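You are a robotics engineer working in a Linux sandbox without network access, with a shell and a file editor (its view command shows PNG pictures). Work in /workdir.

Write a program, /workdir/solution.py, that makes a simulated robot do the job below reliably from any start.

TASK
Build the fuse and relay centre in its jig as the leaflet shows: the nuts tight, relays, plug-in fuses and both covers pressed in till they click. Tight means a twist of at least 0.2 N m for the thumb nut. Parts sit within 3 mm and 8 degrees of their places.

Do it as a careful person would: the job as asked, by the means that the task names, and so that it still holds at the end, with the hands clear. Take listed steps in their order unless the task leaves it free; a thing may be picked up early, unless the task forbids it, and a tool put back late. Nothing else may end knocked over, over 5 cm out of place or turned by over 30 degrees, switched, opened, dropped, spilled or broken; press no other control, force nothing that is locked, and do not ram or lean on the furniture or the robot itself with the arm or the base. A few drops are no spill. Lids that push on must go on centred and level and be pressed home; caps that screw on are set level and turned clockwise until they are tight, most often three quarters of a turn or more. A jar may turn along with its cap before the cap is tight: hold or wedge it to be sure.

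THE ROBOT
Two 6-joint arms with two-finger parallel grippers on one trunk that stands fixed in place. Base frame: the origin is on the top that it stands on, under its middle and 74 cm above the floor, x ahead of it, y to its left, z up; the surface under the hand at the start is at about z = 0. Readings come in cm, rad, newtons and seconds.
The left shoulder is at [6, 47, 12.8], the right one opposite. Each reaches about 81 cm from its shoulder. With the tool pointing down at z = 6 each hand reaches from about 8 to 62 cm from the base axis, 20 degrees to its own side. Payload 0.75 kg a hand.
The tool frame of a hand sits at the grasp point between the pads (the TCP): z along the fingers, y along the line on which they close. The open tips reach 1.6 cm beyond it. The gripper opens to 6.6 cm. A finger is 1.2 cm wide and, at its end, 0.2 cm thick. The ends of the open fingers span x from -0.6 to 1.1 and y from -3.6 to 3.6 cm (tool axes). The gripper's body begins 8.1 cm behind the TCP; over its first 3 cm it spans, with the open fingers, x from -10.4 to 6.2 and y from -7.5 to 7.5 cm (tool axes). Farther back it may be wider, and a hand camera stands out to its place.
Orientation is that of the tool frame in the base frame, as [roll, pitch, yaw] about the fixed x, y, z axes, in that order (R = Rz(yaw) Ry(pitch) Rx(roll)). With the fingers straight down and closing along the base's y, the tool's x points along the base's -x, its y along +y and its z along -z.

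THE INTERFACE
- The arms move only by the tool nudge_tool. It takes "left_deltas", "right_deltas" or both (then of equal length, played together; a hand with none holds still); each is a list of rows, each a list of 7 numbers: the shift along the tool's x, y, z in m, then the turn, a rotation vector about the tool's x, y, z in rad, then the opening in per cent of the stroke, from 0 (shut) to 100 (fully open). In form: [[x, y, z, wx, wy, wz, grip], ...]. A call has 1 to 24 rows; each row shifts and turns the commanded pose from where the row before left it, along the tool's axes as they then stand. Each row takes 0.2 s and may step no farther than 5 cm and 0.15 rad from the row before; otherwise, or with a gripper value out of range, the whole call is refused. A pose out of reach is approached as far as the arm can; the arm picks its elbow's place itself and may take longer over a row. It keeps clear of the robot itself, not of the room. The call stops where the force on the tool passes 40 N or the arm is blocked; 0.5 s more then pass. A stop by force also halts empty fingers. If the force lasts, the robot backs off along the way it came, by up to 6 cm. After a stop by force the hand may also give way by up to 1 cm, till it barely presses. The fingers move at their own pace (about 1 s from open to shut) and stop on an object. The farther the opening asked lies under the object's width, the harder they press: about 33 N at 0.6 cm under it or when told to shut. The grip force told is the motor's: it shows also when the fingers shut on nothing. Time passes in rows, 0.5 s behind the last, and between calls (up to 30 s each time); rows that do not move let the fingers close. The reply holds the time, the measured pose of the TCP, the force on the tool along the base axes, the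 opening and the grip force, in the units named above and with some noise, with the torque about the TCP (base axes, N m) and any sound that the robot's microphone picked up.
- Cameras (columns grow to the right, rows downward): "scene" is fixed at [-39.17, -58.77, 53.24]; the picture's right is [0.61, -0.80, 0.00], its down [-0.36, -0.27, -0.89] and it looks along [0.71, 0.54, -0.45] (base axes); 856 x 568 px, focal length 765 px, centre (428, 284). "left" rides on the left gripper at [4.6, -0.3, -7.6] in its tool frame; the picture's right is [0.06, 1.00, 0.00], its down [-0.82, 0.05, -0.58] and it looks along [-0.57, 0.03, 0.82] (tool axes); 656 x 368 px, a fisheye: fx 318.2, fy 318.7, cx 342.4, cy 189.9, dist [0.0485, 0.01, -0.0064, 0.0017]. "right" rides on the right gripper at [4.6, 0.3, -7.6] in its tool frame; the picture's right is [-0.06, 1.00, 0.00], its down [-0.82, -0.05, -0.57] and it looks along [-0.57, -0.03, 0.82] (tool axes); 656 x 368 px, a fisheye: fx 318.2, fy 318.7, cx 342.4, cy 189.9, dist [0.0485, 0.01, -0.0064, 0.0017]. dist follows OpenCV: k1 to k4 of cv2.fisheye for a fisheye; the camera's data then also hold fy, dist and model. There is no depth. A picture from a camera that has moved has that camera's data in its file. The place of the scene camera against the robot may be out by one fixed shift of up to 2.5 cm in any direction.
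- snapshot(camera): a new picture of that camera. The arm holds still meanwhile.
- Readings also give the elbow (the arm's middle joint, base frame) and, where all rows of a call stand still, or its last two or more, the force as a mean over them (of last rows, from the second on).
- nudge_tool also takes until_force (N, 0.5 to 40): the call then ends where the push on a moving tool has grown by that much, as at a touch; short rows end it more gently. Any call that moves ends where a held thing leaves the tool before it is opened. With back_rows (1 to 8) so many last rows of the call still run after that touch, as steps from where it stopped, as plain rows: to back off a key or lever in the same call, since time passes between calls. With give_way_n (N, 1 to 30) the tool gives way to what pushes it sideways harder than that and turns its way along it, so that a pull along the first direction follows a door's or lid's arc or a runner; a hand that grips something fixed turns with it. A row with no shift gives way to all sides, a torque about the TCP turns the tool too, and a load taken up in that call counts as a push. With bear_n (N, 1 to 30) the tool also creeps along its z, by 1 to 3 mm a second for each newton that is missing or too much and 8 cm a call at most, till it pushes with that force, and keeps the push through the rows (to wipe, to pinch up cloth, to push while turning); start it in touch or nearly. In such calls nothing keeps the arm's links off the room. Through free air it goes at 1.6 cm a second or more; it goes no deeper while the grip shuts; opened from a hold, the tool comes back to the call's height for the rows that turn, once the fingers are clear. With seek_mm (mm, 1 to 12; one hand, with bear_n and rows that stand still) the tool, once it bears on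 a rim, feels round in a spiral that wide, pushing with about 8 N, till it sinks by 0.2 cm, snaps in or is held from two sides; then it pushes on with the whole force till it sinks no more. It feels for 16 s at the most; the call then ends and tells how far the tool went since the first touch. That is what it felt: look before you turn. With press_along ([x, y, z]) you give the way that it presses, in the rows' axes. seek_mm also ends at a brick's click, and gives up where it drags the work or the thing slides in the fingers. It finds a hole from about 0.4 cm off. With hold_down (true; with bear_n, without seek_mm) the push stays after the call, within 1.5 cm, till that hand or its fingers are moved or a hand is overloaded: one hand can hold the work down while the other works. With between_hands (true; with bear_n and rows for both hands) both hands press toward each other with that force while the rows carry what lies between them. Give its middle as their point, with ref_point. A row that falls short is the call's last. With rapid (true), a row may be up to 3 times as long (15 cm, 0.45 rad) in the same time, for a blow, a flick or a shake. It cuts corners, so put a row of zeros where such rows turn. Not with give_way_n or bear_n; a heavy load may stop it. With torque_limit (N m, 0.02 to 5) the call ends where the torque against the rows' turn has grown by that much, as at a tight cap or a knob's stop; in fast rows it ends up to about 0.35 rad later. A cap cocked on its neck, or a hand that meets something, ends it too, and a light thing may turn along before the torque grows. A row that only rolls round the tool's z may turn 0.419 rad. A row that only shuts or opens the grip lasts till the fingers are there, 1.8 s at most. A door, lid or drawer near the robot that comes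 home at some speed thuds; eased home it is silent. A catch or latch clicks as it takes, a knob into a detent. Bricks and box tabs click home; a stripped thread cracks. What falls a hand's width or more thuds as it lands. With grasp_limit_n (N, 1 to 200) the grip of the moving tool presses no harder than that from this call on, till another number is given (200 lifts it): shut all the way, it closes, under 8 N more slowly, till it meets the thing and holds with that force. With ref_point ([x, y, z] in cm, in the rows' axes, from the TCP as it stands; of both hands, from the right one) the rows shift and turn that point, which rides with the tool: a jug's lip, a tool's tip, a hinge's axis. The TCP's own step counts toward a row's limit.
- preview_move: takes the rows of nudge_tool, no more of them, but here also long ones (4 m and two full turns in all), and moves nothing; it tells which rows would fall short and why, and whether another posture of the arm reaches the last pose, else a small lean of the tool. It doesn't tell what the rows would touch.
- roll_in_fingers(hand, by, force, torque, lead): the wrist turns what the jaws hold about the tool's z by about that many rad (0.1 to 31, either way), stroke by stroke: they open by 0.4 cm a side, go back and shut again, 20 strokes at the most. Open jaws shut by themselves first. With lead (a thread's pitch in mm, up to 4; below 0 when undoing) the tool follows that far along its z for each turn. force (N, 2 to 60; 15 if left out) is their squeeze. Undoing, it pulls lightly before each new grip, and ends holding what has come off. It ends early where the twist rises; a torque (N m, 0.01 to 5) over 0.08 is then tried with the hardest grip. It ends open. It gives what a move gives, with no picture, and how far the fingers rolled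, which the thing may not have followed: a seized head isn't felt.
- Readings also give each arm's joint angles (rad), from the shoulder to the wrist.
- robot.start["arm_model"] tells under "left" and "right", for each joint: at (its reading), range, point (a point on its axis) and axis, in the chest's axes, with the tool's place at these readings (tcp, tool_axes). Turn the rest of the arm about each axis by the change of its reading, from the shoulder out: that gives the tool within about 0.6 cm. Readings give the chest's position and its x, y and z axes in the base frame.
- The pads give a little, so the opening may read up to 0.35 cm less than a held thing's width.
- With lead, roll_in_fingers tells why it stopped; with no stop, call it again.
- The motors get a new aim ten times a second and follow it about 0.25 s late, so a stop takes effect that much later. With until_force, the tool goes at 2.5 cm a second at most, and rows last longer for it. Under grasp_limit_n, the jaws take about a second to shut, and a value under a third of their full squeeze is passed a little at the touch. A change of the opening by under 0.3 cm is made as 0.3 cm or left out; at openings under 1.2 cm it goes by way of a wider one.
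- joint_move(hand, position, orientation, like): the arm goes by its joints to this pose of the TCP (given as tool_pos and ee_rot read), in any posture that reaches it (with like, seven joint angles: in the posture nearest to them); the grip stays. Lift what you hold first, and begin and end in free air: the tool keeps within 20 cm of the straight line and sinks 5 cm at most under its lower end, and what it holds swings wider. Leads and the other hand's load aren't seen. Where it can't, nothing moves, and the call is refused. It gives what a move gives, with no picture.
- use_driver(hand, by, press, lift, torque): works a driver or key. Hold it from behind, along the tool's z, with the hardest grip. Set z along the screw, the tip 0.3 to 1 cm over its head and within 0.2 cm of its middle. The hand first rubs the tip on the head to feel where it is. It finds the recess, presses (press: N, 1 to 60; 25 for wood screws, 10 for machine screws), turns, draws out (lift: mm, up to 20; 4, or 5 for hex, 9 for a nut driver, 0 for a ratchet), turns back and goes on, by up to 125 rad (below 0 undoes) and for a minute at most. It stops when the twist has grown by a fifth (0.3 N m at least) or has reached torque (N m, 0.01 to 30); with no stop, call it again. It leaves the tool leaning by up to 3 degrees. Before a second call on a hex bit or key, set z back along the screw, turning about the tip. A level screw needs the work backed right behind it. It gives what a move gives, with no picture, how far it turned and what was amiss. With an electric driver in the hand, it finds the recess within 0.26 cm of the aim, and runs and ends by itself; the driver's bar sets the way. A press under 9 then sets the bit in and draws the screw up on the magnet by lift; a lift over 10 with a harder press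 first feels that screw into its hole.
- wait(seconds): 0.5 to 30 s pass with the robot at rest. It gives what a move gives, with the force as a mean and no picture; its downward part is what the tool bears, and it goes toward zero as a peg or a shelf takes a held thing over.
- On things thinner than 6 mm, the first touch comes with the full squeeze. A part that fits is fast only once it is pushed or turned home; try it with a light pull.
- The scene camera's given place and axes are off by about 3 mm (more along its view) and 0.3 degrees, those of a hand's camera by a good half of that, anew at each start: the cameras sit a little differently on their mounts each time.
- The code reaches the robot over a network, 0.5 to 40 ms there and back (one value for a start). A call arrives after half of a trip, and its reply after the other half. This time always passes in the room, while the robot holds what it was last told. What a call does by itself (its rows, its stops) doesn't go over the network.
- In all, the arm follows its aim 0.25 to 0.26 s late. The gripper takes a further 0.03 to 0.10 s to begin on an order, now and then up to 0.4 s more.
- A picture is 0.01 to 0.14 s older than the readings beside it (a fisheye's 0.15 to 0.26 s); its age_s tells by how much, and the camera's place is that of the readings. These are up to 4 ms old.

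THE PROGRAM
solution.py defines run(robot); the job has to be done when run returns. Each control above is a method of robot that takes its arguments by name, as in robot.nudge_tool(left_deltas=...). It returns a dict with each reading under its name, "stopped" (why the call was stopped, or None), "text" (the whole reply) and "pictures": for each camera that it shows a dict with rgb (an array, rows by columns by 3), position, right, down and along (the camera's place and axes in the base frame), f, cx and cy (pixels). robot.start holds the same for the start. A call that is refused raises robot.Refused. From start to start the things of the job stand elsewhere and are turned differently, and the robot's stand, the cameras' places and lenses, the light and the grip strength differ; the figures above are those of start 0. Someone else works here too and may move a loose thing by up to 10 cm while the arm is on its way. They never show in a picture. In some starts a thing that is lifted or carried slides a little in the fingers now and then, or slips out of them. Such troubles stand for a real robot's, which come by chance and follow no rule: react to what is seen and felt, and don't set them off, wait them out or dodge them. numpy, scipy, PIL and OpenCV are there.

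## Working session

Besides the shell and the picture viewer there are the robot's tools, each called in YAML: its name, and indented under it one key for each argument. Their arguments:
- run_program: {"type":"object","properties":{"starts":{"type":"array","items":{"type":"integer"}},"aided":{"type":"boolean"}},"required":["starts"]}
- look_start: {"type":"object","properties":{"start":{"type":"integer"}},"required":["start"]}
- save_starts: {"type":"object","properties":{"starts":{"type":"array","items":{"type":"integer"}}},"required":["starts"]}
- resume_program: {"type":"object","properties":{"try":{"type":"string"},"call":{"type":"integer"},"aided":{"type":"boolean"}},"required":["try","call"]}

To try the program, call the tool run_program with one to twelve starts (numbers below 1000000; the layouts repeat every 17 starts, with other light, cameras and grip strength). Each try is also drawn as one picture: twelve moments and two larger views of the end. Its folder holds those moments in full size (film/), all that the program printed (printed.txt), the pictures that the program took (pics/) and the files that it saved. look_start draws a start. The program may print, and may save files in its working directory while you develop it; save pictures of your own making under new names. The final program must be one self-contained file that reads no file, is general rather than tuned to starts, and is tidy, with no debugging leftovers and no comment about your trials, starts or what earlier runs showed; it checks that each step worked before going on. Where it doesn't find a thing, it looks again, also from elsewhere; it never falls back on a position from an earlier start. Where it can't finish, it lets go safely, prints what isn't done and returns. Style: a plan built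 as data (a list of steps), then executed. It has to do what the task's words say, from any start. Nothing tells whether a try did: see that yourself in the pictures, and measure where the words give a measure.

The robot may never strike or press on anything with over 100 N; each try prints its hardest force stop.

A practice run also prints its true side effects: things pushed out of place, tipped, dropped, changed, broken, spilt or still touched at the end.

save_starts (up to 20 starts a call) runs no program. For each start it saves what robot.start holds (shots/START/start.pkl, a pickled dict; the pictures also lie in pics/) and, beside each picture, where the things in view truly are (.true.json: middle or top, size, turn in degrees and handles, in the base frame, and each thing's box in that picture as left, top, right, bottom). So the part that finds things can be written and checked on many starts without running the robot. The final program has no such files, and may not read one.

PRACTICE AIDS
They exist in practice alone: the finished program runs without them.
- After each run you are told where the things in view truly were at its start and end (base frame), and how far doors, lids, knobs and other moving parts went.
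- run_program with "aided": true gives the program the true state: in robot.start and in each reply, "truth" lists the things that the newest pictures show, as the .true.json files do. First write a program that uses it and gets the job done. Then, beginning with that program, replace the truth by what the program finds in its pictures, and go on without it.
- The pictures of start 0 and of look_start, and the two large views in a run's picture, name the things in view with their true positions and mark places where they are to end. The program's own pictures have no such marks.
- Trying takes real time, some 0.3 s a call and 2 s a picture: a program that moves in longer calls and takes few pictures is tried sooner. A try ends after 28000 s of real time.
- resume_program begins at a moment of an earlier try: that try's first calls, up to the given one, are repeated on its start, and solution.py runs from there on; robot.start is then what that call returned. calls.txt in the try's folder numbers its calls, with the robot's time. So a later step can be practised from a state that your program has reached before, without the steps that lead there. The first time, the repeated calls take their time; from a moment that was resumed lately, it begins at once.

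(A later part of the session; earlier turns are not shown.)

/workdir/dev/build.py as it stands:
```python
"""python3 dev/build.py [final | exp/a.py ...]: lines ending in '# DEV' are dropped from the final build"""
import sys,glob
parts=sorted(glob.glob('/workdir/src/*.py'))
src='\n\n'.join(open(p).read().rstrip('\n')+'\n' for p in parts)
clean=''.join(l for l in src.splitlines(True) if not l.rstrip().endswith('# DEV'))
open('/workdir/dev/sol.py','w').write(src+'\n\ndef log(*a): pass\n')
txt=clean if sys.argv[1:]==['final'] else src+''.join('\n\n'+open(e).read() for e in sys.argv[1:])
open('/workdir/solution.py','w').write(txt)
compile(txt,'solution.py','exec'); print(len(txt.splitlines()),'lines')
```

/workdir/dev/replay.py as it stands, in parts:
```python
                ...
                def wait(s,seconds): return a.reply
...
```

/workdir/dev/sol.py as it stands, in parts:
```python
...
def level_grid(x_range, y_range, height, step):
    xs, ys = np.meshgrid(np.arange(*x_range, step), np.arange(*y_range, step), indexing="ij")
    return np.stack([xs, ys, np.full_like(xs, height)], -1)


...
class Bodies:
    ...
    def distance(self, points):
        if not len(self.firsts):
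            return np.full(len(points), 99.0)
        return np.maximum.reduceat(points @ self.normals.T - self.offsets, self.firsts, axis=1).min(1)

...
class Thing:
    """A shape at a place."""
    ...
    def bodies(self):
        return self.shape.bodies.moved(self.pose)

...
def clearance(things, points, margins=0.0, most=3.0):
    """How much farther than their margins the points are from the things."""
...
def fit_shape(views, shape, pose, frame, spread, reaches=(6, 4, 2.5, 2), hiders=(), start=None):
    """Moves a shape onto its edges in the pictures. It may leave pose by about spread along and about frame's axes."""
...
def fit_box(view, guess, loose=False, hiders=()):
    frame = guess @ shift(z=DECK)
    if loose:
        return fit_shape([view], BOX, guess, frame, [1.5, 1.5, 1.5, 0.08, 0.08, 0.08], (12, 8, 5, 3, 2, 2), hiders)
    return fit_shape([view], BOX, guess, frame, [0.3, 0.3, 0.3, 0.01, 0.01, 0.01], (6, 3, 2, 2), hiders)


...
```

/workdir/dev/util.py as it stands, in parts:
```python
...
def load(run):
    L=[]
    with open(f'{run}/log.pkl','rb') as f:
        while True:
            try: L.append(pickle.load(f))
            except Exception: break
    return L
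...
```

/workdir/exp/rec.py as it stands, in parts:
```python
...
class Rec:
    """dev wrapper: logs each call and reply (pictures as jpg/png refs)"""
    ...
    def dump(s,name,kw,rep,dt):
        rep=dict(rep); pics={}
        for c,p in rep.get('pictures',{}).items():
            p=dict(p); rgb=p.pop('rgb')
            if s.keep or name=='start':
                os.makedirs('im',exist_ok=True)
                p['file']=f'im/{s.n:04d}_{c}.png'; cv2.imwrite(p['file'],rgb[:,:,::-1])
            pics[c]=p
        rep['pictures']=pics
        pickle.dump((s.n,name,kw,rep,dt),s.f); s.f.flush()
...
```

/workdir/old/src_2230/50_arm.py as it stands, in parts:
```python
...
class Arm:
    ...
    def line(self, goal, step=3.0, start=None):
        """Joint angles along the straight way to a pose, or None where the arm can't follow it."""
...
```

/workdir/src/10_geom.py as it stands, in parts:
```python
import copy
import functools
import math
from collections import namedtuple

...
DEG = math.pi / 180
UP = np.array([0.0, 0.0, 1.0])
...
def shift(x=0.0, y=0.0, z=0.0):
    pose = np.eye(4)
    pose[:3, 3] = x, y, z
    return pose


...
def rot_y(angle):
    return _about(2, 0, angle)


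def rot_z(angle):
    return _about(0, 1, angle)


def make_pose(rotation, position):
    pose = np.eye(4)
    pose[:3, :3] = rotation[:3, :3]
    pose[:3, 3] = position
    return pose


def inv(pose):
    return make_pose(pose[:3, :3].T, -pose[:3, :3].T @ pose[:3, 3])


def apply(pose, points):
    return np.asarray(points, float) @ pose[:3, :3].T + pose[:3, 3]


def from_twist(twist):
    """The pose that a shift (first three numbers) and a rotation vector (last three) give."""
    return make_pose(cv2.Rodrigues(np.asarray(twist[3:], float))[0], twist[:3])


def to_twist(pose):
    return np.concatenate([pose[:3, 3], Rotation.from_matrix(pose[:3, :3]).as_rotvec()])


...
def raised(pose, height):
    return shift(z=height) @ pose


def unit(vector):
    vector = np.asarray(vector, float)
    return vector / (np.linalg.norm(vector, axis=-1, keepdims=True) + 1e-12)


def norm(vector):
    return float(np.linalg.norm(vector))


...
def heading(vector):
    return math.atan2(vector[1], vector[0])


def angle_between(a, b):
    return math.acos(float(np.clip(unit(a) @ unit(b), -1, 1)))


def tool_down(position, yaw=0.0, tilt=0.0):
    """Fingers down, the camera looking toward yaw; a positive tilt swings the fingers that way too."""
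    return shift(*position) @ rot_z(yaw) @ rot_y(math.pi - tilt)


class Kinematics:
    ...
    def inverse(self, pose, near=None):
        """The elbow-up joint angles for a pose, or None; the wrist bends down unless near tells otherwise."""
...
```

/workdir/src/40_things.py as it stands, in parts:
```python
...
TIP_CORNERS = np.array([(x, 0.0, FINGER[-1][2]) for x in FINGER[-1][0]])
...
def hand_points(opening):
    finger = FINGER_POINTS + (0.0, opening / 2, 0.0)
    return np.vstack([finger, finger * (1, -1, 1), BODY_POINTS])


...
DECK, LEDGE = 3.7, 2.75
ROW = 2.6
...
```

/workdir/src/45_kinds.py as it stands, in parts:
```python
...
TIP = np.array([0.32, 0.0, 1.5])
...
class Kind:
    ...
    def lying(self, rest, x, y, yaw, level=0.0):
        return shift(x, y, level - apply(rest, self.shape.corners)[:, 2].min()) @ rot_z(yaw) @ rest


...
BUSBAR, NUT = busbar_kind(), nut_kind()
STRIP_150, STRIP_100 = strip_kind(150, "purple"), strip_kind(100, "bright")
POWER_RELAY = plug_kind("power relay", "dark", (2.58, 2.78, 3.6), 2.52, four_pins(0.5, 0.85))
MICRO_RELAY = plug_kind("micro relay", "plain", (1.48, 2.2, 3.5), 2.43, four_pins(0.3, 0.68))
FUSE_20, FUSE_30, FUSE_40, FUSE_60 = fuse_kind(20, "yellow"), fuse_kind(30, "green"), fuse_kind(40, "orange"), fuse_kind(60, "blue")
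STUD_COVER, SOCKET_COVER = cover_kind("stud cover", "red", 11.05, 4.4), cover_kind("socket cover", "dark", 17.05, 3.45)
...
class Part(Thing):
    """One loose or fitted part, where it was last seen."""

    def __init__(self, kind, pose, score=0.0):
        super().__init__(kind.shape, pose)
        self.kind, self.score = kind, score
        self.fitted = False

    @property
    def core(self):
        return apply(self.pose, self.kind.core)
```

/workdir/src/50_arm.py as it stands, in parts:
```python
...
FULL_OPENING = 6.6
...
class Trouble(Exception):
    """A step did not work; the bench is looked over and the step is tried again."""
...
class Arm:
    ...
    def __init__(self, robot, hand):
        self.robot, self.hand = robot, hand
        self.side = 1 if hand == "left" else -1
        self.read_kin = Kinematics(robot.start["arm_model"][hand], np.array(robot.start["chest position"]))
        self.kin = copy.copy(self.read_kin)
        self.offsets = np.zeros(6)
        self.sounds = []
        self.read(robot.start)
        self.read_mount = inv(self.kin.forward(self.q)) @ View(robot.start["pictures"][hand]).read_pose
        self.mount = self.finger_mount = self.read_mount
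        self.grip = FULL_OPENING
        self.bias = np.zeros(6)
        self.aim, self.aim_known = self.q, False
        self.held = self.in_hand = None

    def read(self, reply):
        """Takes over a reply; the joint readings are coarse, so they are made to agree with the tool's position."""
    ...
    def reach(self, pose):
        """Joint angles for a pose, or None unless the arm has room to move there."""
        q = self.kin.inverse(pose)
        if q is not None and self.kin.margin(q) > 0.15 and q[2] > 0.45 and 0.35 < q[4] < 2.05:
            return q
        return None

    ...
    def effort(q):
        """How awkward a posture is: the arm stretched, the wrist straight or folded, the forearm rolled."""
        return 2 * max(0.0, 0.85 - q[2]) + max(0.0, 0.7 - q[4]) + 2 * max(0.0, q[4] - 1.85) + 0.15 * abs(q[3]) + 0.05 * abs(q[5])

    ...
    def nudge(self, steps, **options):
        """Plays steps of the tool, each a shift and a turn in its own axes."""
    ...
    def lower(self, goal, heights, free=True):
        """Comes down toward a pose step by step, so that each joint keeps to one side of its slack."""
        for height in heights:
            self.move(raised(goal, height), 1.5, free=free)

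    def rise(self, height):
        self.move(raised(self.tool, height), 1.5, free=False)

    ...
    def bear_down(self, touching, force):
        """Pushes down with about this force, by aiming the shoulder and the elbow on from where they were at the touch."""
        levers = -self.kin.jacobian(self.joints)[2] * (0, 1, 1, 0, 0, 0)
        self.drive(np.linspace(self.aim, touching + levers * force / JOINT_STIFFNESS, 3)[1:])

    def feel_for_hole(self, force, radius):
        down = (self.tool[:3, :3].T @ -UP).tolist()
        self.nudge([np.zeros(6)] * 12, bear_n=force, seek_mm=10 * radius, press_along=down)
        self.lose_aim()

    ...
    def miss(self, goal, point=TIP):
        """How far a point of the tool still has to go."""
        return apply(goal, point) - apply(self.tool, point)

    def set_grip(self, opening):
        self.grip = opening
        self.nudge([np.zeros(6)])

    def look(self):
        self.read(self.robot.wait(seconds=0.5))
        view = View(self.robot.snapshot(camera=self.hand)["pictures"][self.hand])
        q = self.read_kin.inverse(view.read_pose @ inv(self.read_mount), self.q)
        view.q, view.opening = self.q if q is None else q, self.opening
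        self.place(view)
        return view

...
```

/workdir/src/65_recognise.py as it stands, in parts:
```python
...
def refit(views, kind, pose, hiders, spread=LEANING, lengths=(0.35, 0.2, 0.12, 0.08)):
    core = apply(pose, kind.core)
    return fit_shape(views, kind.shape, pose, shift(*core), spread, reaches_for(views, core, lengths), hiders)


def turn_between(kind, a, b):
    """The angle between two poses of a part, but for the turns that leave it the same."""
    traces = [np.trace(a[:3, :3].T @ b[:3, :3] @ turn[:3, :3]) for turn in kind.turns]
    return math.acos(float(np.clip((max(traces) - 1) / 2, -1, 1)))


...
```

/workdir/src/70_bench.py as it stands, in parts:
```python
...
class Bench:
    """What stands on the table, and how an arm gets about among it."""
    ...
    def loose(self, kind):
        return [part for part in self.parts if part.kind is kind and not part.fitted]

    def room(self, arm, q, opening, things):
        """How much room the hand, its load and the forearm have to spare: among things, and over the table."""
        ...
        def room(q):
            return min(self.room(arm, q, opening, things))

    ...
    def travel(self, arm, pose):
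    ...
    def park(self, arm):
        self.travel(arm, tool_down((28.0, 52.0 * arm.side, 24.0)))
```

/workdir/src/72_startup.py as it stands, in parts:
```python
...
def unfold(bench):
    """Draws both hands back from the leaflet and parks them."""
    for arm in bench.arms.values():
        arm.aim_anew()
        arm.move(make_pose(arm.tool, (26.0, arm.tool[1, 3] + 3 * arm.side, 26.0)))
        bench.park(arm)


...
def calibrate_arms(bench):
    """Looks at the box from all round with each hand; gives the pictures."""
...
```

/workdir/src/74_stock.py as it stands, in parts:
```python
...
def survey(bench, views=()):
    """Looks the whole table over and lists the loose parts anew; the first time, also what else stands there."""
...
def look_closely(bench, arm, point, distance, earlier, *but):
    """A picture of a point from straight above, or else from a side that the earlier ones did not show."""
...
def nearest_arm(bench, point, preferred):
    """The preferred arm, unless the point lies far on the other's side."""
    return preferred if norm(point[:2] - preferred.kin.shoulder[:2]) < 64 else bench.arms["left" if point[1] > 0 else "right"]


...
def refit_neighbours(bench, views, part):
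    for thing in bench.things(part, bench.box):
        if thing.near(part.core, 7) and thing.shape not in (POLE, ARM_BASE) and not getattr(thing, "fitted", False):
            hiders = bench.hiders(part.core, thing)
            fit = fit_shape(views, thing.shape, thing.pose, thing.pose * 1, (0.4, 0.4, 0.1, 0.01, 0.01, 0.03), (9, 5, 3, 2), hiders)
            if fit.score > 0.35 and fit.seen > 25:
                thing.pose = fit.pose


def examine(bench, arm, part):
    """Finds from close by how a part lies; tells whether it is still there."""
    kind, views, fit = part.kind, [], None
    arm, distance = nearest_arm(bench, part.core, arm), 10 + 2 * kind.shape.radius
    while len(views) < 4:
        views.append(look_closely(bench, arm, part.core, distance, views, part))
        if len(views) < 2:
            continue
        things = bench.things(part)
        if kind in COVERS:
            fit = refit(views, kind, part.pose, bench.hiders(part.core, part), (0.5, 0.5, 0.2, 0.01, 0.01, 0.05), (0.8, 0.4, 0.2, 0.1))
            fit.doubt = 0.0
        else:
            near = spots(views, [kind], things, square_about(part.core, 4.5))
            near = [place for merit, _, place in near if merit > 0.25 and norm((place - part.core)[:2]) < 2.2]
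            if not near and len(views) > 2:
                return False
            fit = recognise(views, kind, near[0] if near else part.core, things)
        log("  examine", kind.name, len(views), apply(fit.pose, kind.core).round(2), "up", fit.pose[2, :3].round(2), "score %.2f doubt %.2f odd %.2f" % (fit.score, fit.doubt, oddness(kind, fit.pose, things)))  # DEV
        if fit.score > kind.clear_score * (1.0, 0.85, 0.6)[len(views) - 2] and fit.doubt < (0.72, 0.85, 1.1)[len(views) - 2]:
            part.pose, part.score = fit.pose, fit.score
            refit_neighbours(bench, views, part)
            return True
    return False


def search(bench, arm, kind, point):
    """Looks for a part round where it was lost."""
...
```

```bash
cd /workdir; cp -r src old/src_2300
cat > src/75_plan.py <<'EOF'
# ---------------------------------------------------------------- choosing grips

HOVER = 3.0
STEEPEST = math.cos(58 * DEG)

# A hand at a part: the part's pose as the grip has it, the tool's pose, the opening that clears the part, and the cost.
Hold = namedtuple("Hold", "arm grip pose tool opening cost")
# Taking a part and putting it somewhere; final tells whether that is its place in the box.
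Move = namedtuple("Move", "cost take put final")


def levelled(tool, core, share):
    """The tool's pose with this share of its sideways lean taken out."""
    closing = tool[:3, 1]
    turn = unit(np.cross(closing, UP)) * -math.asin(closing[2]) * share
    return shift(*core) @ from_twist([0.0, 0.0, 0.0, *turn]) @ shift(*-core) @ tool


def try_hold(bench, arm, kind, pose, grip, share, things, taking):
    """A hold, if the arm reaches it and the fingers have room."""
    sunk = apply(pose, kind.shape.corners)[:, 2].min()
    sunk = sunk if sunk < 0.3 else 0.0
    standing = raised(pose, -sunk)
    tool, roll = standing @ grip.pose, abs(pose[2, :3] @ grip.pose[:3, 1])
    if share:
        tool = levelled(tool, apply(standing, kind.core), share)
    if apply(tool, TIP_CORNERS)[:, 2].min() - abs(tool[2, 1]) * grip.width / 2 < 0.08 or tool[2, 2] > -STEEPEST:
        return None
    q = arm.reach(tool)
    if q is None or arm.reach(raised(tool, HOVER)) is None:
        return None
    for play in (1.6, 0.8) if taking else (0.6,):
        opening = grip.width + play + 2 * roll * share
        among, over = bench.room(arm, q, opening, things)
        if among > 0 and over > 0 and clearance([Thing(kind.shape, standing)], apply(tool, hand_points(opening))) > 0.02:
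            among = min(among, bench.room(arm, q, grip.width, things)[0])
            cost = arm.effort(q) + 1 + tool[2, 2] + 0.7 * max(0.0, 1 - among / 0.7) + roll * (1 + 2 * share) + 0.3 * (taking and play < 1)
            return Hold(arm, grip, pose, raised(tool, sunk), opening, cost) if among > 0 else None
    return None


def holds(bench, arm, kind, pose, grips, things, taking):
    """For each of these grips, the best way to take a part at a pose, or else to put it there."""
    found, grips = {}, list(grips)
    axes = np.array([grip.pose[:3, :3] for grip in grips]).reshape(-1, 3, 3)
    for turned in (pose @ turn for turn in kind.turns):
        _, rolls, ups = (turned[2, :3] @ axes).T
        for index in np.flatnonzero((ups < -0.4) & (np.abs(rolls) < 0.72)):
            grip = grips[index]
            for share in (0.0, 0.5, 1.0) if taking and abs(rolls[index]) > 0.1 else (0.0,):
                least = found[grip].cost if grip in found else 99.0
                if 1 + ups[index] + abs(rolls[index]) < least - 0.1:
                    hold = try_hold(bench, arm, kind, turned, grip, share, things, taking)
                    if hold and hold.cost < least:
                        found[grip] = hold
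    return found


def cheapest(moves):
    return min((move for move in moves if move), key=lambda move: move.cost, default=None)


def pair_up(takes, puts, final):
    """The cheapest move by a grip that serves at both ends, or None."""
    return cheapest(Move(take.cost + puts[grip].cost + grip.cost, take, puts[grip], final) for grip, take in takes.items() if grip in puts)


def free_spots(arms, things, count=2):
    """The roomiest places on the table within easy reach of these arms."""
    places = level_grid((10, 53), (-54, 55), 1.5, 2.0).reshape(-1, 3)
    merit = np.minimum(np.min([thing.bodies.distance(places) for thing in things], axis=0), 9.0)
    merit -= 0.3 * np.maximum(0, np.abs(places[:, 1]) - 46)
    for arm in arms:
        away = np.linalg.norm(places[:, :2] - arm.kin.shoulder[:2], axis=1)
        merit -= 0.12 * np.abs(away - 40) + 20 * ((away < 24) | (away > 56))
    chosen = []
    for place in places[np.argsort(-merit)]:
        if len(chosen) < count and all(norm(place - other) > 7 for other in chosen):
            chosen.append(place)
    return chosen


def ways_to_lie(kind, rest, places):
    round_one = len(kind.turns) > 2 and abs(rest[2, 2]) > 0.99
    return [kind.lying(rest, *place[:2], yaw * DEG) for place in places for yaw in range(0, 360, 360 if round_one else 30)]


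def best_takes(bench, arm, part, things):
    takes = holds(bench, arm, part.kind, part.pose, part.kind.grips, things, True)
    return dict(sorted(takes.items(), key=lambda item: item[1].cost + item[0].cost)[:40])


def lay_ready(bench, part, takes, arm, fitter, fittings, things):
    """The best move that lays a part down so that it can be fitted from there, or else at least turns it over."""
    kind, moves = part.kind, []
    places = free_spots({arm, fitter}, things)
    for order, rest in enumerate(kind.rests):
        same = abs(part.pose[2, :3] @ rest[2, :3]) > 0.95 and part.pose[2, 2] * rest[2, 2] > -0.5
        ranked = []
        for pose in ways_to_lie(kind, rest, places):
            onward = pair_up(holds(bench, fitter, kind, pose, fittings, things, True), fittings, True)
            ranked.append((0.5 * order + (onward.cost if onward else 20.0 if same else 10.0), pose))
        for cost, pose in sorted(ranked, key=lambda entry: entry[0]):
            if moves and cost > cheapest(moves).cost - 0.4:
                break
            move = pair_up(takes, holds(bench, arm, kind, pose, takes, things, False), False)
            if move:
                moves.append(move._replace(cost=cost + 0.4 * move.cost))
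        if moves and cheapest(moves).cost < 10:
            break
    return cheapest(moves)


def plan_move(bench, part, goal, fitter, things):
    """The next move that brings a part toward its goal, or None."""
    kind = part.kind
    fittings = holds(bench, fitter, kind, goal, [grip for grip in kind.grips if grip.final], things, False)
    if not fittings:
        return None
    direct = pair_up(holds(bench, fitter, kind, part.pose, fittings, things, True), fittings, True)
    if direct and direct.cost < 3.0:
        return direct
    moves = [direct._replace(cost=direct.cost - 1.5)] if direct else []
    for arm in sorted(bench.arms.values(), key=lambda arm: arm is not fitter):
        takes = {} if arm is not fitter and cheapest(moves) else best_takes(bench, arm, part, things)
        if takes:
            moves.append(lay_ready(bench, part, takes, arm, fitter, fittings, things))
    return cheapest(moves)


def lay_aside(bench, arm, kind, takes, things):
    """The best move by one of these holds that lays a part on any free spot, or None."""
    places = free_spots([arm], things)
    for rest in kind.rests:
        move = cheapest(pair_up(takes, holds(bench, arm, kind, pose, takes, things, False), False) for pose in ways_to_lie(kind, rest, places))
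        if move:
            return move
    return None
EOF
cat > src/80_skills.py <<'EOF'
# ---------------------------------------------------------------- taking and putting

def squeezed(in_hand, grip, core):
    """A part's pose in the hand once the pads have squared and centred it."""
    axis, middle = in_hand[:3, :3] @ grip.pose[:3, 1], apply(in_hand, core)
    turn = unit(np.cross(axis, (0, 1, 0))) * angle_between(axis, (0, 1, 0))
    return from_twist([middle[0], 0.0, middle[2], *turn]) @ shift(*-middle) @ in_hand


def glance(bench, arm, part, pose):
    """Fits a part, whose pose is nearly known, in one picture from where the hand stands."""
    spread = (0.25, 0.25, 0.08, 0.02, 0.02, 0.06)
    view, hiders = arm.look(), bench.hiders(apply(pose, part.kind.core), part)
    fits = [refit([view], part.kind, pose, hiders, spread, lengths) for lengths in ((0.8, 0.5, 0.3, 0.15, 0.08), (0.3, 0.15, 0.08))]
    return max(fits, key=lambda fit: fit.score)


def pick(bench, part, take):
    """Takes a part after a last look, and lifts it."""
    arm, hover = take.arm, raised(take.tool, HOVER)
    wide = min(FULL_OPENING, take.opening + 2.0)
    arm.grip = wide if bench.room(arm, arm.reach(hover), wide, bench.things())[0] > 0.2 else take.opening
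    bench.travel(arm, hover)
    seen, part.known = glance(bench, arm, part, take.pose), False
    log("   last look %.2f (was %.2f) seen %.0f" % (seen.score, part.score, seen.seen), (seen.pose - take.pose)[:3, 3].round(2))  # DEV
    if seen.score < 0.55 * min(part.score, 0.6):
        raise Trouble("it is no longer where it was")
    tool, part.pose = seen.pose @ inv(take.pose) @ take.tool, seen.pose
    arm.set_grip(take.opening)
    arm.lower(tool, (2.2, 1.5, 0.9))
    arm.lower(tool, (0.4, 0.0), free=False)
    log("   at grip", arm.miss(tool).round(2), arm.force)  # DEV
    if norm(arm.miss(tool)) > 0.6:
        raise Trouble("the fingers did not get down to it")
    arm.set_grip(max(0.0, take.grip.width - 1.0))
    log("   shut", arm.opening, take.grip.width, arm.miss(tool).round(2))  # DEV
    if not -0.45 < arm.opening - take.grip.width < 0.3:
        arm.set_grip(take.opening)
        raise Trouble("the fingers missed it")
    arm.held, arm.hold, arm.in_hand = part, take, squeezed(inv(arm.tool) @ part.pose, take.grip, part.kind.core)
    arm.rise(HOVER)


def still_holds(arm):
    return arm.opening > arm.hold.grip.width - 0.5


def see_in_hand(arm, view):
    """Finds where the held part lies between the fingers, where it may have slid."""
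    kind, pose = arm.held.kind, view.tool @ arm.in_hand
    if not still_holds(arm):
        raise Trouble("it slipped out of the fingers")
    frame = view.tool @ shift(*apply(arm.in_hand, kind.core))

    def fitted(slide):
        start = frame @ slide @ inv(frame) @ pose
        return fit_shape([view], kind.shape, start, frame, (0.2, 0.05, 0.15, 0.01, 0.06, 0.015), (10, 6, 4, 3))

    fit = fitted(np.eye(4))
    if fit.score < kind.clear_score:
        slides = [shift(x, 0.0, z) @ rot_y(turn) for x in (-0.4, 0.0, 0.4) for z in (0.0, 0.5) for turn in (-0.25, 0.0, 0.25)]
        other = max(map(fitted, slides), key=lambda fit: fit.score * fit.seen)
        fit = other if other.score * other.seen > 1.2 * fit.score * fit.seen else fit
    log("   in hand %.2f seen %.0f" % (fit.score, fit.seen), to_twist(inv(frame) @ fit.pose @ inv(pose) @ frame).round(3))  # DEV
    if fit.score > 0.5 * kind.clear_score:
        arm.in_hand = inv(view.tool) @ fit.pose
    return fit.score > 0.5 * kind.clear_score


def let_go(arm, opening):
    part, arm.held = arm.held, None
    part.pose = arm.tool @ arm.in_hand
    arm.set_grip(opening)
    arm.rise(HOVER)


def set_down(bench, put):
    """Lays the held part on the table and sees whether it stayed as it was laid."""
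    arm, part = put.arm, put.arm.held
    bench.travel(arm, raised(put.tool, HOVER))
    see_in_hand(arm, arm.look())
    tool = put.pose @ inv(arm.in_hand)
    tool = raised(tool, max(0.0, 0.08 - apply(tool, hand_points(arm.opening))[:, 2].min()))
    arm.lower(tool, (1.6, 0.8))
    arm.lower(tool, (0.3, 0.0), free=False)
    log("   put down", arm.miss(tool).round(2), arm.force)  # DEV
    let_go(arm, put.opening + 0.8)
    arm.set_grip(FULL_OPENING)
    seen = glance(bench, arm, part, make_pose(put.pose, (*part.pose[:2, 3], put.pose[2, 3])))
    log("   lies %.2f" % seen.score)  # DEV
    part.pose, part.score, part.known = seen.pose, seen.score, seen.score > part.kind.clear_score


# ---------------------------------------------------------------- fitting parts to the box

def see_box(bench, view, *hiders):
    """The box's pose as one picture has it."""
    hiders = [*hiders, *(part.bodies for part in bench.parts if part.fitted and part.shape.opaque)]
    fit = fit_box(view, bench.box.pose, hiders=hiders)
    if fit.score < 0.45:
        fit = max(fit, fit_box(view, bench.box.pose, True, hiders), key=lambda fit: fit.score)
    log("   box %.2f seen %.0f" % (fit.score, fit.seen), to_twist(inv(bench.box.pose) @ fit.pose).round(3))  # DEV
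    return fit.pose if fit.score > 0.3 else bench.box.pose


def aim_at_box(bench, arm, place):
    """From a picture with the part in the hand: the tool's pose that brings the part to a place in the box."""
    view = arm.look()
    if not see_in_hand(arm, view):
        raise Trouble("it does not lie in the fingers as planned")
    held = Thing(arm.held.shape, view.tool @ arm.in_hand)
    goal = see_box(bench, view, *[held.bodies] * held.shape.opaque) @ place @ inv(arm.in_hand)
    q = arm.kin.inverse(goal)
    if q is None or clearance(bench.things(), apply(bench.box.pose @ place @ inv(arm.in_hand), hand_points(arm.opening))) < -0.1:
        raise Trouble("it has slid too far in the fingers")
    return goal


def seat(bench, step, put):
    """Lowers the held part into its place and lets go of it."""
    arm, part = put.arm, put.arm.held
    place = inv(bench.box.pose) @ put.pose
    bench.travel(arm, raised(put.tool, step.entry + 4.0))
    goal = aim_at_box(bench, arm, place)
    foot = apply(arm.in_hand, part.shape.low * UP)
    arm.lower(goal, step.entry + np.array([2.6, 1.6, 0.9, 0.4]))
    for _ in range(3):
        goal = aim_at_box(bench, arm, place)
        log("   over its place", arm.miss(raised(goal, step.entry), foot).round(2), (to_twist(goal @ inv(arm.tool))[3:] / DEG).round(1))  # DEV
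        if norm(arm.miss(goal, foot)[:2]) < 0.2:
            break
        arm.lower(goal, step.entry + np.array([1.5, 0.9, 0.4]))
    arm.lower(goal, step.entry + np.array([0.1, -0.2, -0.5]), free=False)
    log("   entered", arm.miss(goal, foot).round(2), arm.force)  # DEV
    if step.entry > 0.4 and -arm.miss(goal, foot)[2] > step.entry - 0.25:
        arm.feel_for_hole(6.0, 0.3)
        log("   felt", arm.miss(goal, foot).round(2), arm.force, arm.reply["stopped"])  # DEV
        if -arm.miss(goal, foot)[2] > step.entry - 0.25:
            raise Trouble("it does not go in")
    elif step.entry > 0.4:
        arm.lower(goal, [height for height in (0.5, 0.0, -0.25) if height < step.entry - 0.6], free=False)
    log("   seated", arm.miss(goal, foot).round(2), arm.force)  # DEV
    part.fitted = True
    let_go(arm, put.opening)
    part.pose = bench.box.pose @ step.place


def over_box(bench, arm, point, yaws):
    """Brings the fingers upright over a point of the box; gives the tool's pose with its middle line's tip on that point."""
    tools = [tool_down(point, yaw) @ shift(z=-TIP[2]) for yaw in yaws]
    reached = [(tool, arm.reach(bench.box.pose @ tool)) for tool in tools]
    costs = [arm.effort(q) - min(0.0, bench.room(arm, q, arm.grip, bench.fixtures)[0]) if q is not None else 99.0 for _, q in reached]
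    tool = tools[int(np.argmin(costs))]
    bench.travel(arm, raised(bench.box.pose @ tool, HOVER))
    return see_box(bench, arm.look()) @ tool


def press(bench, arm, part, step):
    """Presses on a part with the fingertips, harder and harder till it clicks."""
    arm.grip = 0.0
    tool = over_box(bench, arm, apply(step.place, part.shape.high * UP) + step.travel * UP, (0.5 * math.pi, -0.5 * math.pi))
    tool = tool @ shift(-TIP[0] / 2)
    arm.lower(tool, (2.2, 1.5, 0.9, 0.4))
    arm.lower(tool, (0.0, -0.2), free=False)
    touching, arm.sounds = arm.aim, []
    log("   touch", arm.miss(tool).round(2), arm.force)  # DEV
    with contextlib.suppress(Stopped):
        for force in (10, 18, 24, 29, 34, 40, 48):
            arm.bear_down(touching, force)
            log("   press", force, arm.miss(tool).round(2), arm.force, arm.sounds)  # DEV
            if arm.sounds:
                break
        arm.bear_down(touching, 0)
    log("   pressed", arm.miss(tool).round(2), arm.force, arm.sounds, arm.reply["stopped"])  # DEV
    clicked = any("snap" in sound or "click" in sound for sound in arm.sounds)
    arm.rise(HOVER)
    if not clicked:
        raise Trouble("it did not click")


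def tighten(bench, arm, part, step):
    """Turns a nut down by strokes of the wrist, and then on till it takes the twist asked for."""
    arm.grip = 3.5
    stud = step.place[:3, 3]
    toward = heading(apply(bench.box.pose, stud) - arm.kin.shoulder) - heading(bench.box.pose[:, 0])
    tool = over_box(bench, arm, stud + (step.travel + 0.15) * UP, [toward])
    arm.lower(tool, (2.2, 1.5, 0.9, 0.4, 0.0))
    log("   at nut", arm.miss(tool).round(2), arm.force, arm.q[5].round(2))  # DEV
    for _ in range(16):
        arm.roll(-2.3 - arm.aim[5])
        if arm.miss(tool)[2] > step.travel + 0.1:
            arm.rise(0.3)
        arm.set_grip(1.6)
        if arm.opening < 2.1:
            raise Trouble("the nut is not on its stud")
        try:
            arm.roll(4.6, torque_limit=0.3)
        except Stopped as stop:
            log("   stop", _, (tool - arm.tool)[:3, 3].round(2), arm.force, arm.torque, stop)  # DEV
            if "torque" not in str(stop):
                raise
            break
        log("   stroke", _, (tool - arm.tool)[:3, 3].round(2), arm.force, arm.torque[2], arm.opening)  # DEV
        arm.set_grip(3.5)
    twists = []
    while len(twists) < 8 and sum(twist > 1.7 * NUT_TWIST for twist in twists) < 2:
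        arm.roll(0.06)
        twists.append(arm.torque[2])
    log("   twists", twists)  # DEV
    arm.set_grip(3.5)
    arm.rise(HOVER)
    if max(twists) < 1.4 * NUT_TWIST:
        raise Trouble("the nut is not tight")


def measure(bench, views, part, step):
    """How a part sits against its place: its shift, the angle that it is off by, and how well it was seen."""
    goal = bench.box.pose @ step.place
    hiders, anchored = bench.hiders(goal[:3, 3], part), [copy.copy(view) for view in views]
    for view in anchored:
        view.pose = bench.box.pose @ inv(see_box(bench, view)) @ view.pose
    spread = (0.15, 0.15, 0.25, 0.05, 0.05, 0.05)
    fit = max((refit(anchored, part.kind, raised(goal, height), hiders, spread) for height in {0.0, step.travel}), key=lambda fit: fit.score)
    gap = (fit.pose - goal)[:3, 3]
    log("   measure", step.name, gap.round(2), "angle %.1f score %.2f seen %.0f" % (turn_between(part.kind, fit.pose, goal) / DEG, fit.score, fit.seen))  # DEV
    return gap, turn_between(part.kind, fit.pose, goal), fit.score
EOF
cat > src/90_job.py <<'EOF'
# ---------------------------------------------------------------- the job

NUT_TWIST = 0.2

# One part: where it ends in the box's frame, what finishes it and how far down that takes it,
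# and how far above where it is let go it first meets the box.
Step = namedtuple("Step", "name kind hand place finish travel entry")


def across(x, y, z):
    return shift(x, y, z) @ rot_z(math.pi / 2)


ROWS = (("far", ROW), ("near", -ROW))
PLUGS = [(POWER_RELAY, POWER_RELAY), (MICRO_RELAY, MICRO_RELAY), (FUSE_20, FUSE_30), (FUSE_40, FUSE_20), (FUSE_30, FUSE_60)]
PLAN = [
    Step("busbar", BUSBAR, "left", across(0.0, STUD_COLUMNS[0], 4.82), None, 0.0, 1.6),
    *(Step(kind.name, kind, "left", across(x, 8.65, 4.7), None, 0.0, 1.36) for kind, (_, x) in zip((STRIP_150, STRIP_100), ROWS)),
    *(Step(f"thumb nut {column + 1}, {row} row", NUT, "left", across(x, y, 5.6), tighten, 0.7, 0.47)
      for column, y in enumerate(STUD_COLUMNS) for row, x in ROWS),
    *(Step(f"{kind.name}, {row} row", kind, "right", across(x, y, 1.8 + kind.shape.high[2]), press, 0.5, 0.25)
      for kinds, y in zip(PLUGS, POCKET_COLUMNS) for kind, (row, x) in zip(kinds, ROWS)),
    Step("stud cover", STUD_COVER, "left", shift(0.0, 8.585, LEDGE + 2.2), press, 0.3, 0.65),
    Step("socket cover", SOCKET_COVER, "right", shift(0.0, -5.535, LEDGE + 1.725), press, 0.3, 0.65),
]
NEEDED = Counter(step.kind for step in PLAN)


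def locate(bench, arm, kind):
    """A loose part of a kind, seen from close by; what is not where it was is looked for nearby, then everywhere."""
    surveys = 0
    while bench.loose(kind) or surveys < 2:
        if not bench.loose(kind):
            bench.false_spots = [] if surveys else bench.false_spots
            survey(bench)
            surveys += 1
            continue
        part = min(bench.loose(kind), key=lambda part: (not part.known, part.troubles, norm(part.core - arm.kin.shoulder)))
        if part.known or examine(bench, arm, part):
            return part
        bench.parts.remove(part)
        bench.false_spots.append((kind, part.core))
        search(bench, arm, kind, part.core)
    raise Trouble("it was not found")


def make_room(bench, arm, part, goal):
    """Lays aside the loose part that lies nearest to a part or to its goal."""
    others = [other for other in bench.parts if other is not part and not other.fitted]
    for other in sorted(others, key=lambda other: other.bodies.distance(np.array([part.core, goal[:3, 3]])).min())[:3]:
        if examine(bench, arm, other):
            mover, things = nearest_arm(bench, other.core, arm), bench.things(other)
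            move = lay_aside(bench, mover, other.kind, best_takes(bench, mover, other, things), things)
            if move:
                pick(bench, other, move.take)
                return set_down(bench, move.put)
    raise Trouble("there is no way to take it")


def fetch(bench, step):
    """Gets a part into the hand that fits it; gives the hold by which it goes in."""
    arm, goal = bench.arms[step.hand], raised(bench.box.pose @ step.place, step.travel)
    for _ in range(5):
        part = locate(bench, arm, step.kind)
        move = plan_move(bench, part, goal, arm, bench.things(part))
        if move is None:
            part.troubles, part.known = part.troubles + 1, False
            if part.troubles > 1:
                make_room(bench, arm, part, goal)
            continue
        log("  move", move.final, move.take.arm.hand, "cost %.2f" % move.cost, "tilts %.0f %.0f" % tuple(angle_between(h.tool[:3, 2], -UP) / DEG for h in move[1:3]), "width", move.take.grip.width, move.put.tool[:3, 3].round(1))  # DEV
        pick(bench, part, move.take)
        if move.final:
            return move.put
        set_down(bench, move.put)
    raise Trouble("there is no way to take it")


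def recover(bench):
    """Brings both hands into free air, empty."""
    reply = bench.robot.wait(seconds=0.5)
    for arm in bench.arms.values():
        arm.read(reply)
        if arm.held and not still_holds(arm):
            arm.held.pose, arm.held = shift(*arm.tool[:2, 3], 1.0), None
        if not arm.held and arm.opening > arm.grip + 0.3:
            arm.set_grip(min(FULL_OPENING, arm.opening + 0.8))
        if arm.tool[2, 3] < 12:
            arm.rise(HOVER)
        if arm.held:
            move = lay_aside(bench, arm, arm.held.kind, {arm.hold.grip: arm.hold}, bench.things())
            if move is None:
                raise Trouble("there is no place to lay it down")
            set_down(bench, move.put)


def sits_right(bench, views, part, step, height):
    gap, angle, score = measure(bench, views, part, step)
    return score > 0.6 * part.kind.clear_score and norm(gap[:2]) < 0.35 and -0.3 < gap[2] < height + 0.3 and angle < 12 * DEG


def check(bench, arm, part, step, height):
    """Whether a part sits in its place, at most so high; a picture that says no is checked from elsewhere."""
    arm.set_grip(FULL_OPENING)
    views = [arm.look()]
    while not sits_right(bench, views, part, step, height):
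        if len(views) == 3:
            return False
        views.append(look_closely(bench, arm, part.core, 12 + 2 * part.shape.radius, views, part))
    return True


def carry_out(bench, step):
    arm, part, reason = bench.arms[step.hand], None, None
    for _ in range(10):
        try:
            if reason:
                recover(bench)
            if part is None or not part.fitted:
                put = fetch(bench, step)
                part = arm.held
                seat(bench, step, put)
            part.fitted = check(bench, arm, part, step, step.travel)
            if not part.fitted:
                raise Trouble("it does not sit in its place")
            if step.finish:
                step.finish(bench, arm, part, step)
            return part
        except (Trouble, bench.robot.Refused) as trouble:
            reason = trouble
            log("  TROUBLE", step.name, trouble)  # DEV
    raise Trouble(f"{step.name}: {reason}")


def run(robot):
    bench, done = Bench(robot), {}
    bench, done = resumed(bench, done)  # DEV
    try:
        if bench.box is None:  # DEV
          unfold(bench)  # DEV
          survey(bench, sum(calibrate_arms(bench).values(), []))  # DEV
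        for step in PLAN:
            if step.name in done or skipped(step): continue  # DEV
            checkpoint(bench, done, step)  # DEV
            done[step.name] = carry_out(bench, step)
    except (Trouble, robot.Refused) as trouble:
        print(f"Stopped at {trouble}. Not done:", "; ".join(step.name for step in PLAN if step.name not in done))
    checkpoint(bench, done, None)  # DEV
    with contextlib.suppress(Trouble, robot.Refused):
        recover(bench)
        for arm in bench.arms.values():
            bench.park(arm)
EOF
python3 - <<'EOF'
import re
def sub(p,a,b,n=1):
    s=open(p).read(); assert a in s,(p,a); open(p,'w').write(s.replace(a,b,n))
sub('src/10_geom.py','import copy\n','import contextlib\nimport copy\n')
sub('src/10_geom.py','from collections import namedtuple','from collections import Counter, namedtuple')
sub('src/45_kinds.py','''    """One loose or fitted part, where it was last seen."""
''','''    """One loose or fitted part, where it was last seen; it is known while a close look at it still holds."""
''')
sub('src/45_kinds.py','        self.fitted = False\n','        self.fitted, self.known, self.troubles = False, False, 0\n')
sub('src/50_arm.py','self.held = self.in_hand = None','self.held = self.hold = self.in_hand = None')
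sub('src/50_arm.py','''        self.nudge([np.zeros(6)] * 12, bear_n=force, seek_mm=10 * radius, press_along=down)
''','''        with contextlib.suppress(Stopped):
            self.nudge([np.zeros(6)] * 12, bear_n=force, seek_mm=10 * radius, press_along=down)
''')
sub('src/74_stock.py','part.pose, part.score = fit.pose, fit.score\n            refit','part.pose, part.score, part.known = fit.pose, fit.score, True\n            refit')
sub('src/74_stock.py','thing.pose, thing.pose * 1,','thing.pose, thing.pose,')
EOF
cat > exp/dev.py <<'EOF'
import re, io, glob, json
np.set_printoptions(precision=3,suppress=True,linewidth=200)
_R=[None]; SKIP=[]
def log(*a):
    r=_R[0]; line=' '.join(str(x) for x in a); r.txt.write('%4d %s\n'%(r.n,line)); r.txt.flush()
    if 'TROUBLE' in line: print(r.n,line[:150])
def _names():
    G=globals(); N={}
    for n,v in G.items():
        if isinstance(v,(Kind,Shape)) or isinstance(v,type) and v.__module__==__name__: N[id(v)]=('g',n)
        if isinstance(v,Kind):
            N[id(v.shape)]=('s',n)
            for i,g in enumerate(v.grips): N[id(g)]=('grip',n,i)
    return N
class _P(pickle.Pickler):
    def persistent_id(s,o): return ('robot',) if isinstance(o,Rec) else ('hold',) if isinstance(o,Hold) else s.N.get(id(o))
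class _U(pickle.Unpickler):
    def persistent_load(s,k):
        G=globals()
        return _R[0] if k[0]=='robot' else None if k[0]=='hold' else G[k[1]] if k[0]=='g' else G[k[1]].shape if k[0]=='s' else G[k[1]].grips[k[2]]
def _key(rep): return '%.1f_%.2f_%.2f_%.2f'%(rep['time'],rep['left_tool_pos'][0],rep['right_tool_pos'][1],rep['right_tool_pos'][0])
def checkpoint(bench,done,step):
    r=bench.robot; rep=r.wait(seconds=0.5)
    for a in bench.arms.values(): a.read(rep); a.reply=None
    os.makedirs('ck',exist_ok=True)
    with open(f'ck/{r.n}.pk','wb') as f:
        p=_P(f); p.N=_names(); p.dump((bench,done,r.n))
    open('/workdir/data/ck_index.txt','a').write(f'{_key(rep)} {os.path.abspath(f"ck/{r.n}.pk")}\n')
    log('CKPT',step.name if step else 'end','t=%.0f cpu=%.0f real=%.0f'%(rep['time'],time.process_time(),time.time()-r.t0))
def resumed(bench,done):
    r=bench.robot
    if r.start['time']<1: return bench,done
    idx=[l.split() for l in open('/workdir/data/ck_index.txt')]; k=np.array([float(x) for x in _key(r.start).split('_')])
    path=min(idx[::-1],key=lambda e: np.abs((np.array([float(x) for x in e[0].split('_')])-k)*[.1,1,1,1]).sum())[1]
    bench,done,r.n=_U(open(path,'rb')).load(); log('resumed',path)
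    for a in bench.arms.values(): a.read(r.start)
    return bench,done
def skipped(step): return any(re.search(s,step.name) for s in SKIP)
_run=run
def run(robot):
    _R[0]=r=Rec(robot,True); r.txt=open('log.txt','w')
    try: _run(r)
    finally: print('END t=%.0f calls=%d cpu=%.0f real=%.0f'%(r.last['time'],r.n,time.process_time(),time.time()-r.t0))
EOF
sed -i "s#p\['file'\]=f'im/{s.n:04d}_{c}.png'; cv2.imwrite(p\['file'\],rgb\[:,:,::-1\])#p['file']=f'im/{s.n:04d}_{c}.png'; cv2.imwrite(p['file'],rgb[:,:,::-1],[cv2.IMWRITE_PNG_COMPRESSION,1])#" exp/rec.py
python3 dev/build.py exp/rec.py exp/dev.py; df -h /workdir | tail -1; du -sh runs; cat dev/replay.py dev/util.py | head -80
```

```text
2189 lines
/dev/vda        252G  3.0G   79G   4% /
1.5G	runs
import sys; sys.path.insert(0,'/workdir/dev')
from util import *; from sol import *
def start_of(run):
    L=load(run); st=dict(L[0][3]); st['pictures']={c:pic(run,0,c,p) for c,p in st['pictures'].items()}
    class R: start=st
    return R,L
def arms_views(run):
    R,L=start_of(run); A={h:Arm(R,h) for h in('left','right')}; V=[]
    for n,name,kw,rep,dt in L:
        if 'left_tool_pos' in rep:
            for a in A.values(): a.read(rep)
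        if name=='snapshot' and kw['camera']!='scene':
            h=kw['camera']; a=A[h]
            class Rb:
                def wait(s,seconds): return a.reply
                def snapshot(s,camera): return {'pictures':{h:pic(run,n,h,rep['pictures'][h])}}
            a.robot=Rb(); v=a.look(); v.n=n; v.hand=h; v.arm=a; v.truth=rep.get('truth'); v.tag=None; v.dq=v.q-a.q; V.append(v)
        if name=='note:tag' and V: V[-1].tag=kw['tag']
    return A,V
def calibrated(run):
    A,V=arms_views(run); C=pickle.load(open('/workdir/data/calib.pkl','rb'))[run]
    for h,a in A.items(): a.offsets,a.mount,a.finger_mount,a.kin.shoulder=C[h]
    for v in V: v.arm.place(v)
    return A,V,C['box']
def truth_of(V):
    T={}
    for v in V:
        for t in v.truth or []:
            if 'centre' in t: T[(t['name'],tuple(t['centre']))]=t
    return list(T.values())
import glob
RUNS=['runs/007_start1']+sorted(glob.glob('runs/008_*'),key=lambda r:int(r.split('start')[1]))
import pickle,sys,os,cv2,numpy as np
sys.path.insert(0,'/workdir/dev')
from mont import mont
np.set_printoptions(precision=3,suppress=True,linewidth=200)
def load(run):
    L=[]
    with open(f'{run}/log.pkl','rb') as f:
        while True:
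            try: L.append(pickle.load(f))
            except Exception: break
    return L
def pic(run,n,cam,p):
    p=dict(p)
    f=f"{run}/{p['file']}" if 'file' in p else f"{run}/pics/{n:03d}_{cam}.png"
    p['rgb']=cv2.imread(f)[:,:,::-1].copy()
    return p
def gam(im,g=0.6): return (255*(im/255.)**g).astype(np.uint8)
def views(run,cams=('left','right')):
    from sol import View
    out=[];last=None
    for n,name,kw,rep,dt in load(run):
        if 'left_tool_pos' in rep: last=rep
        if name=='snapshot' and kw['camera'] in cams:
            c=kw['camera']; v=View(pic(run,n,c,rep['pictures'][c])); v.n=n; v.hand=c; v.rep=last; v.truth=rep.get('truth'); v.run=run
            out.append(v)
    return out
def ortho(v,T,xr,yr,z,step,grid=True,g=0.7):
    from sol import level_grid,sample,apply
    G=level_grid(xr,yr,z,step); px=v.project(apply(T,G))
    im=sample(v.image,px)*v.inside(px)[...,None]
    return gridded(gam(im[:,:,::-1],g),xr,yr,step) if grid else im
def gridded(im,xr,yr,step,every=1):
    im=np.ascontiguousarray(im[::-1,::-1]); H,W=im.shape[:2]
    for x in range(int(np.ceil(xr[0])),int(xr[1])+1,every):
        r=int(round(H-1-(x-xr[0])/step)); cv2.putText(im,str(x),(0,r+4),0,0.4,(0,255,255),1)
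        for y in range(int(np.ceil(yr[0])),int(yr[1])+1,every):
            c=int(round(W-1-(y-yr[0])/step)); cv2.circle(im,(c,r),1,(0,255,0),-1)
    for y in range(int(np.ceil(yr[0])),int(yr[1])+1,every):
        c=int(round(W-1-(y-yr[0])/step)); cv2.putText(im,str(y),(c-6,12),0,0.4,(0,255,255),1)
    return im
def draw(v,shape,pose,im=None,k=3,col=(0,255,0),hiders=()):
    from sol import apply,inv
    if im is None: im=cv2.resize(gam(v.image[:,:,::-1].copy(),0.7),None,fx=k,fy=k,interpolation=cv2.INTER_CUBIC)
    idx,o=shape.seen_from(apply(inv(pose),v.pose[:3,3])); P=apply(pose,shape.points[idx]); px=v.project(P)
    keep=v.inside(px)
    for b in hiders: keep&=~b.hide(P,v.pose[:3,3])
    sh=v.shows(px)
    for p,s in zip(px[keep],sh[keep]): cv2.circle(im,(int((p[0]+.5)*k),int((p[1]+.5)*k)),1,col if s else (0,0,255),-1 if k>1 else 0)
```

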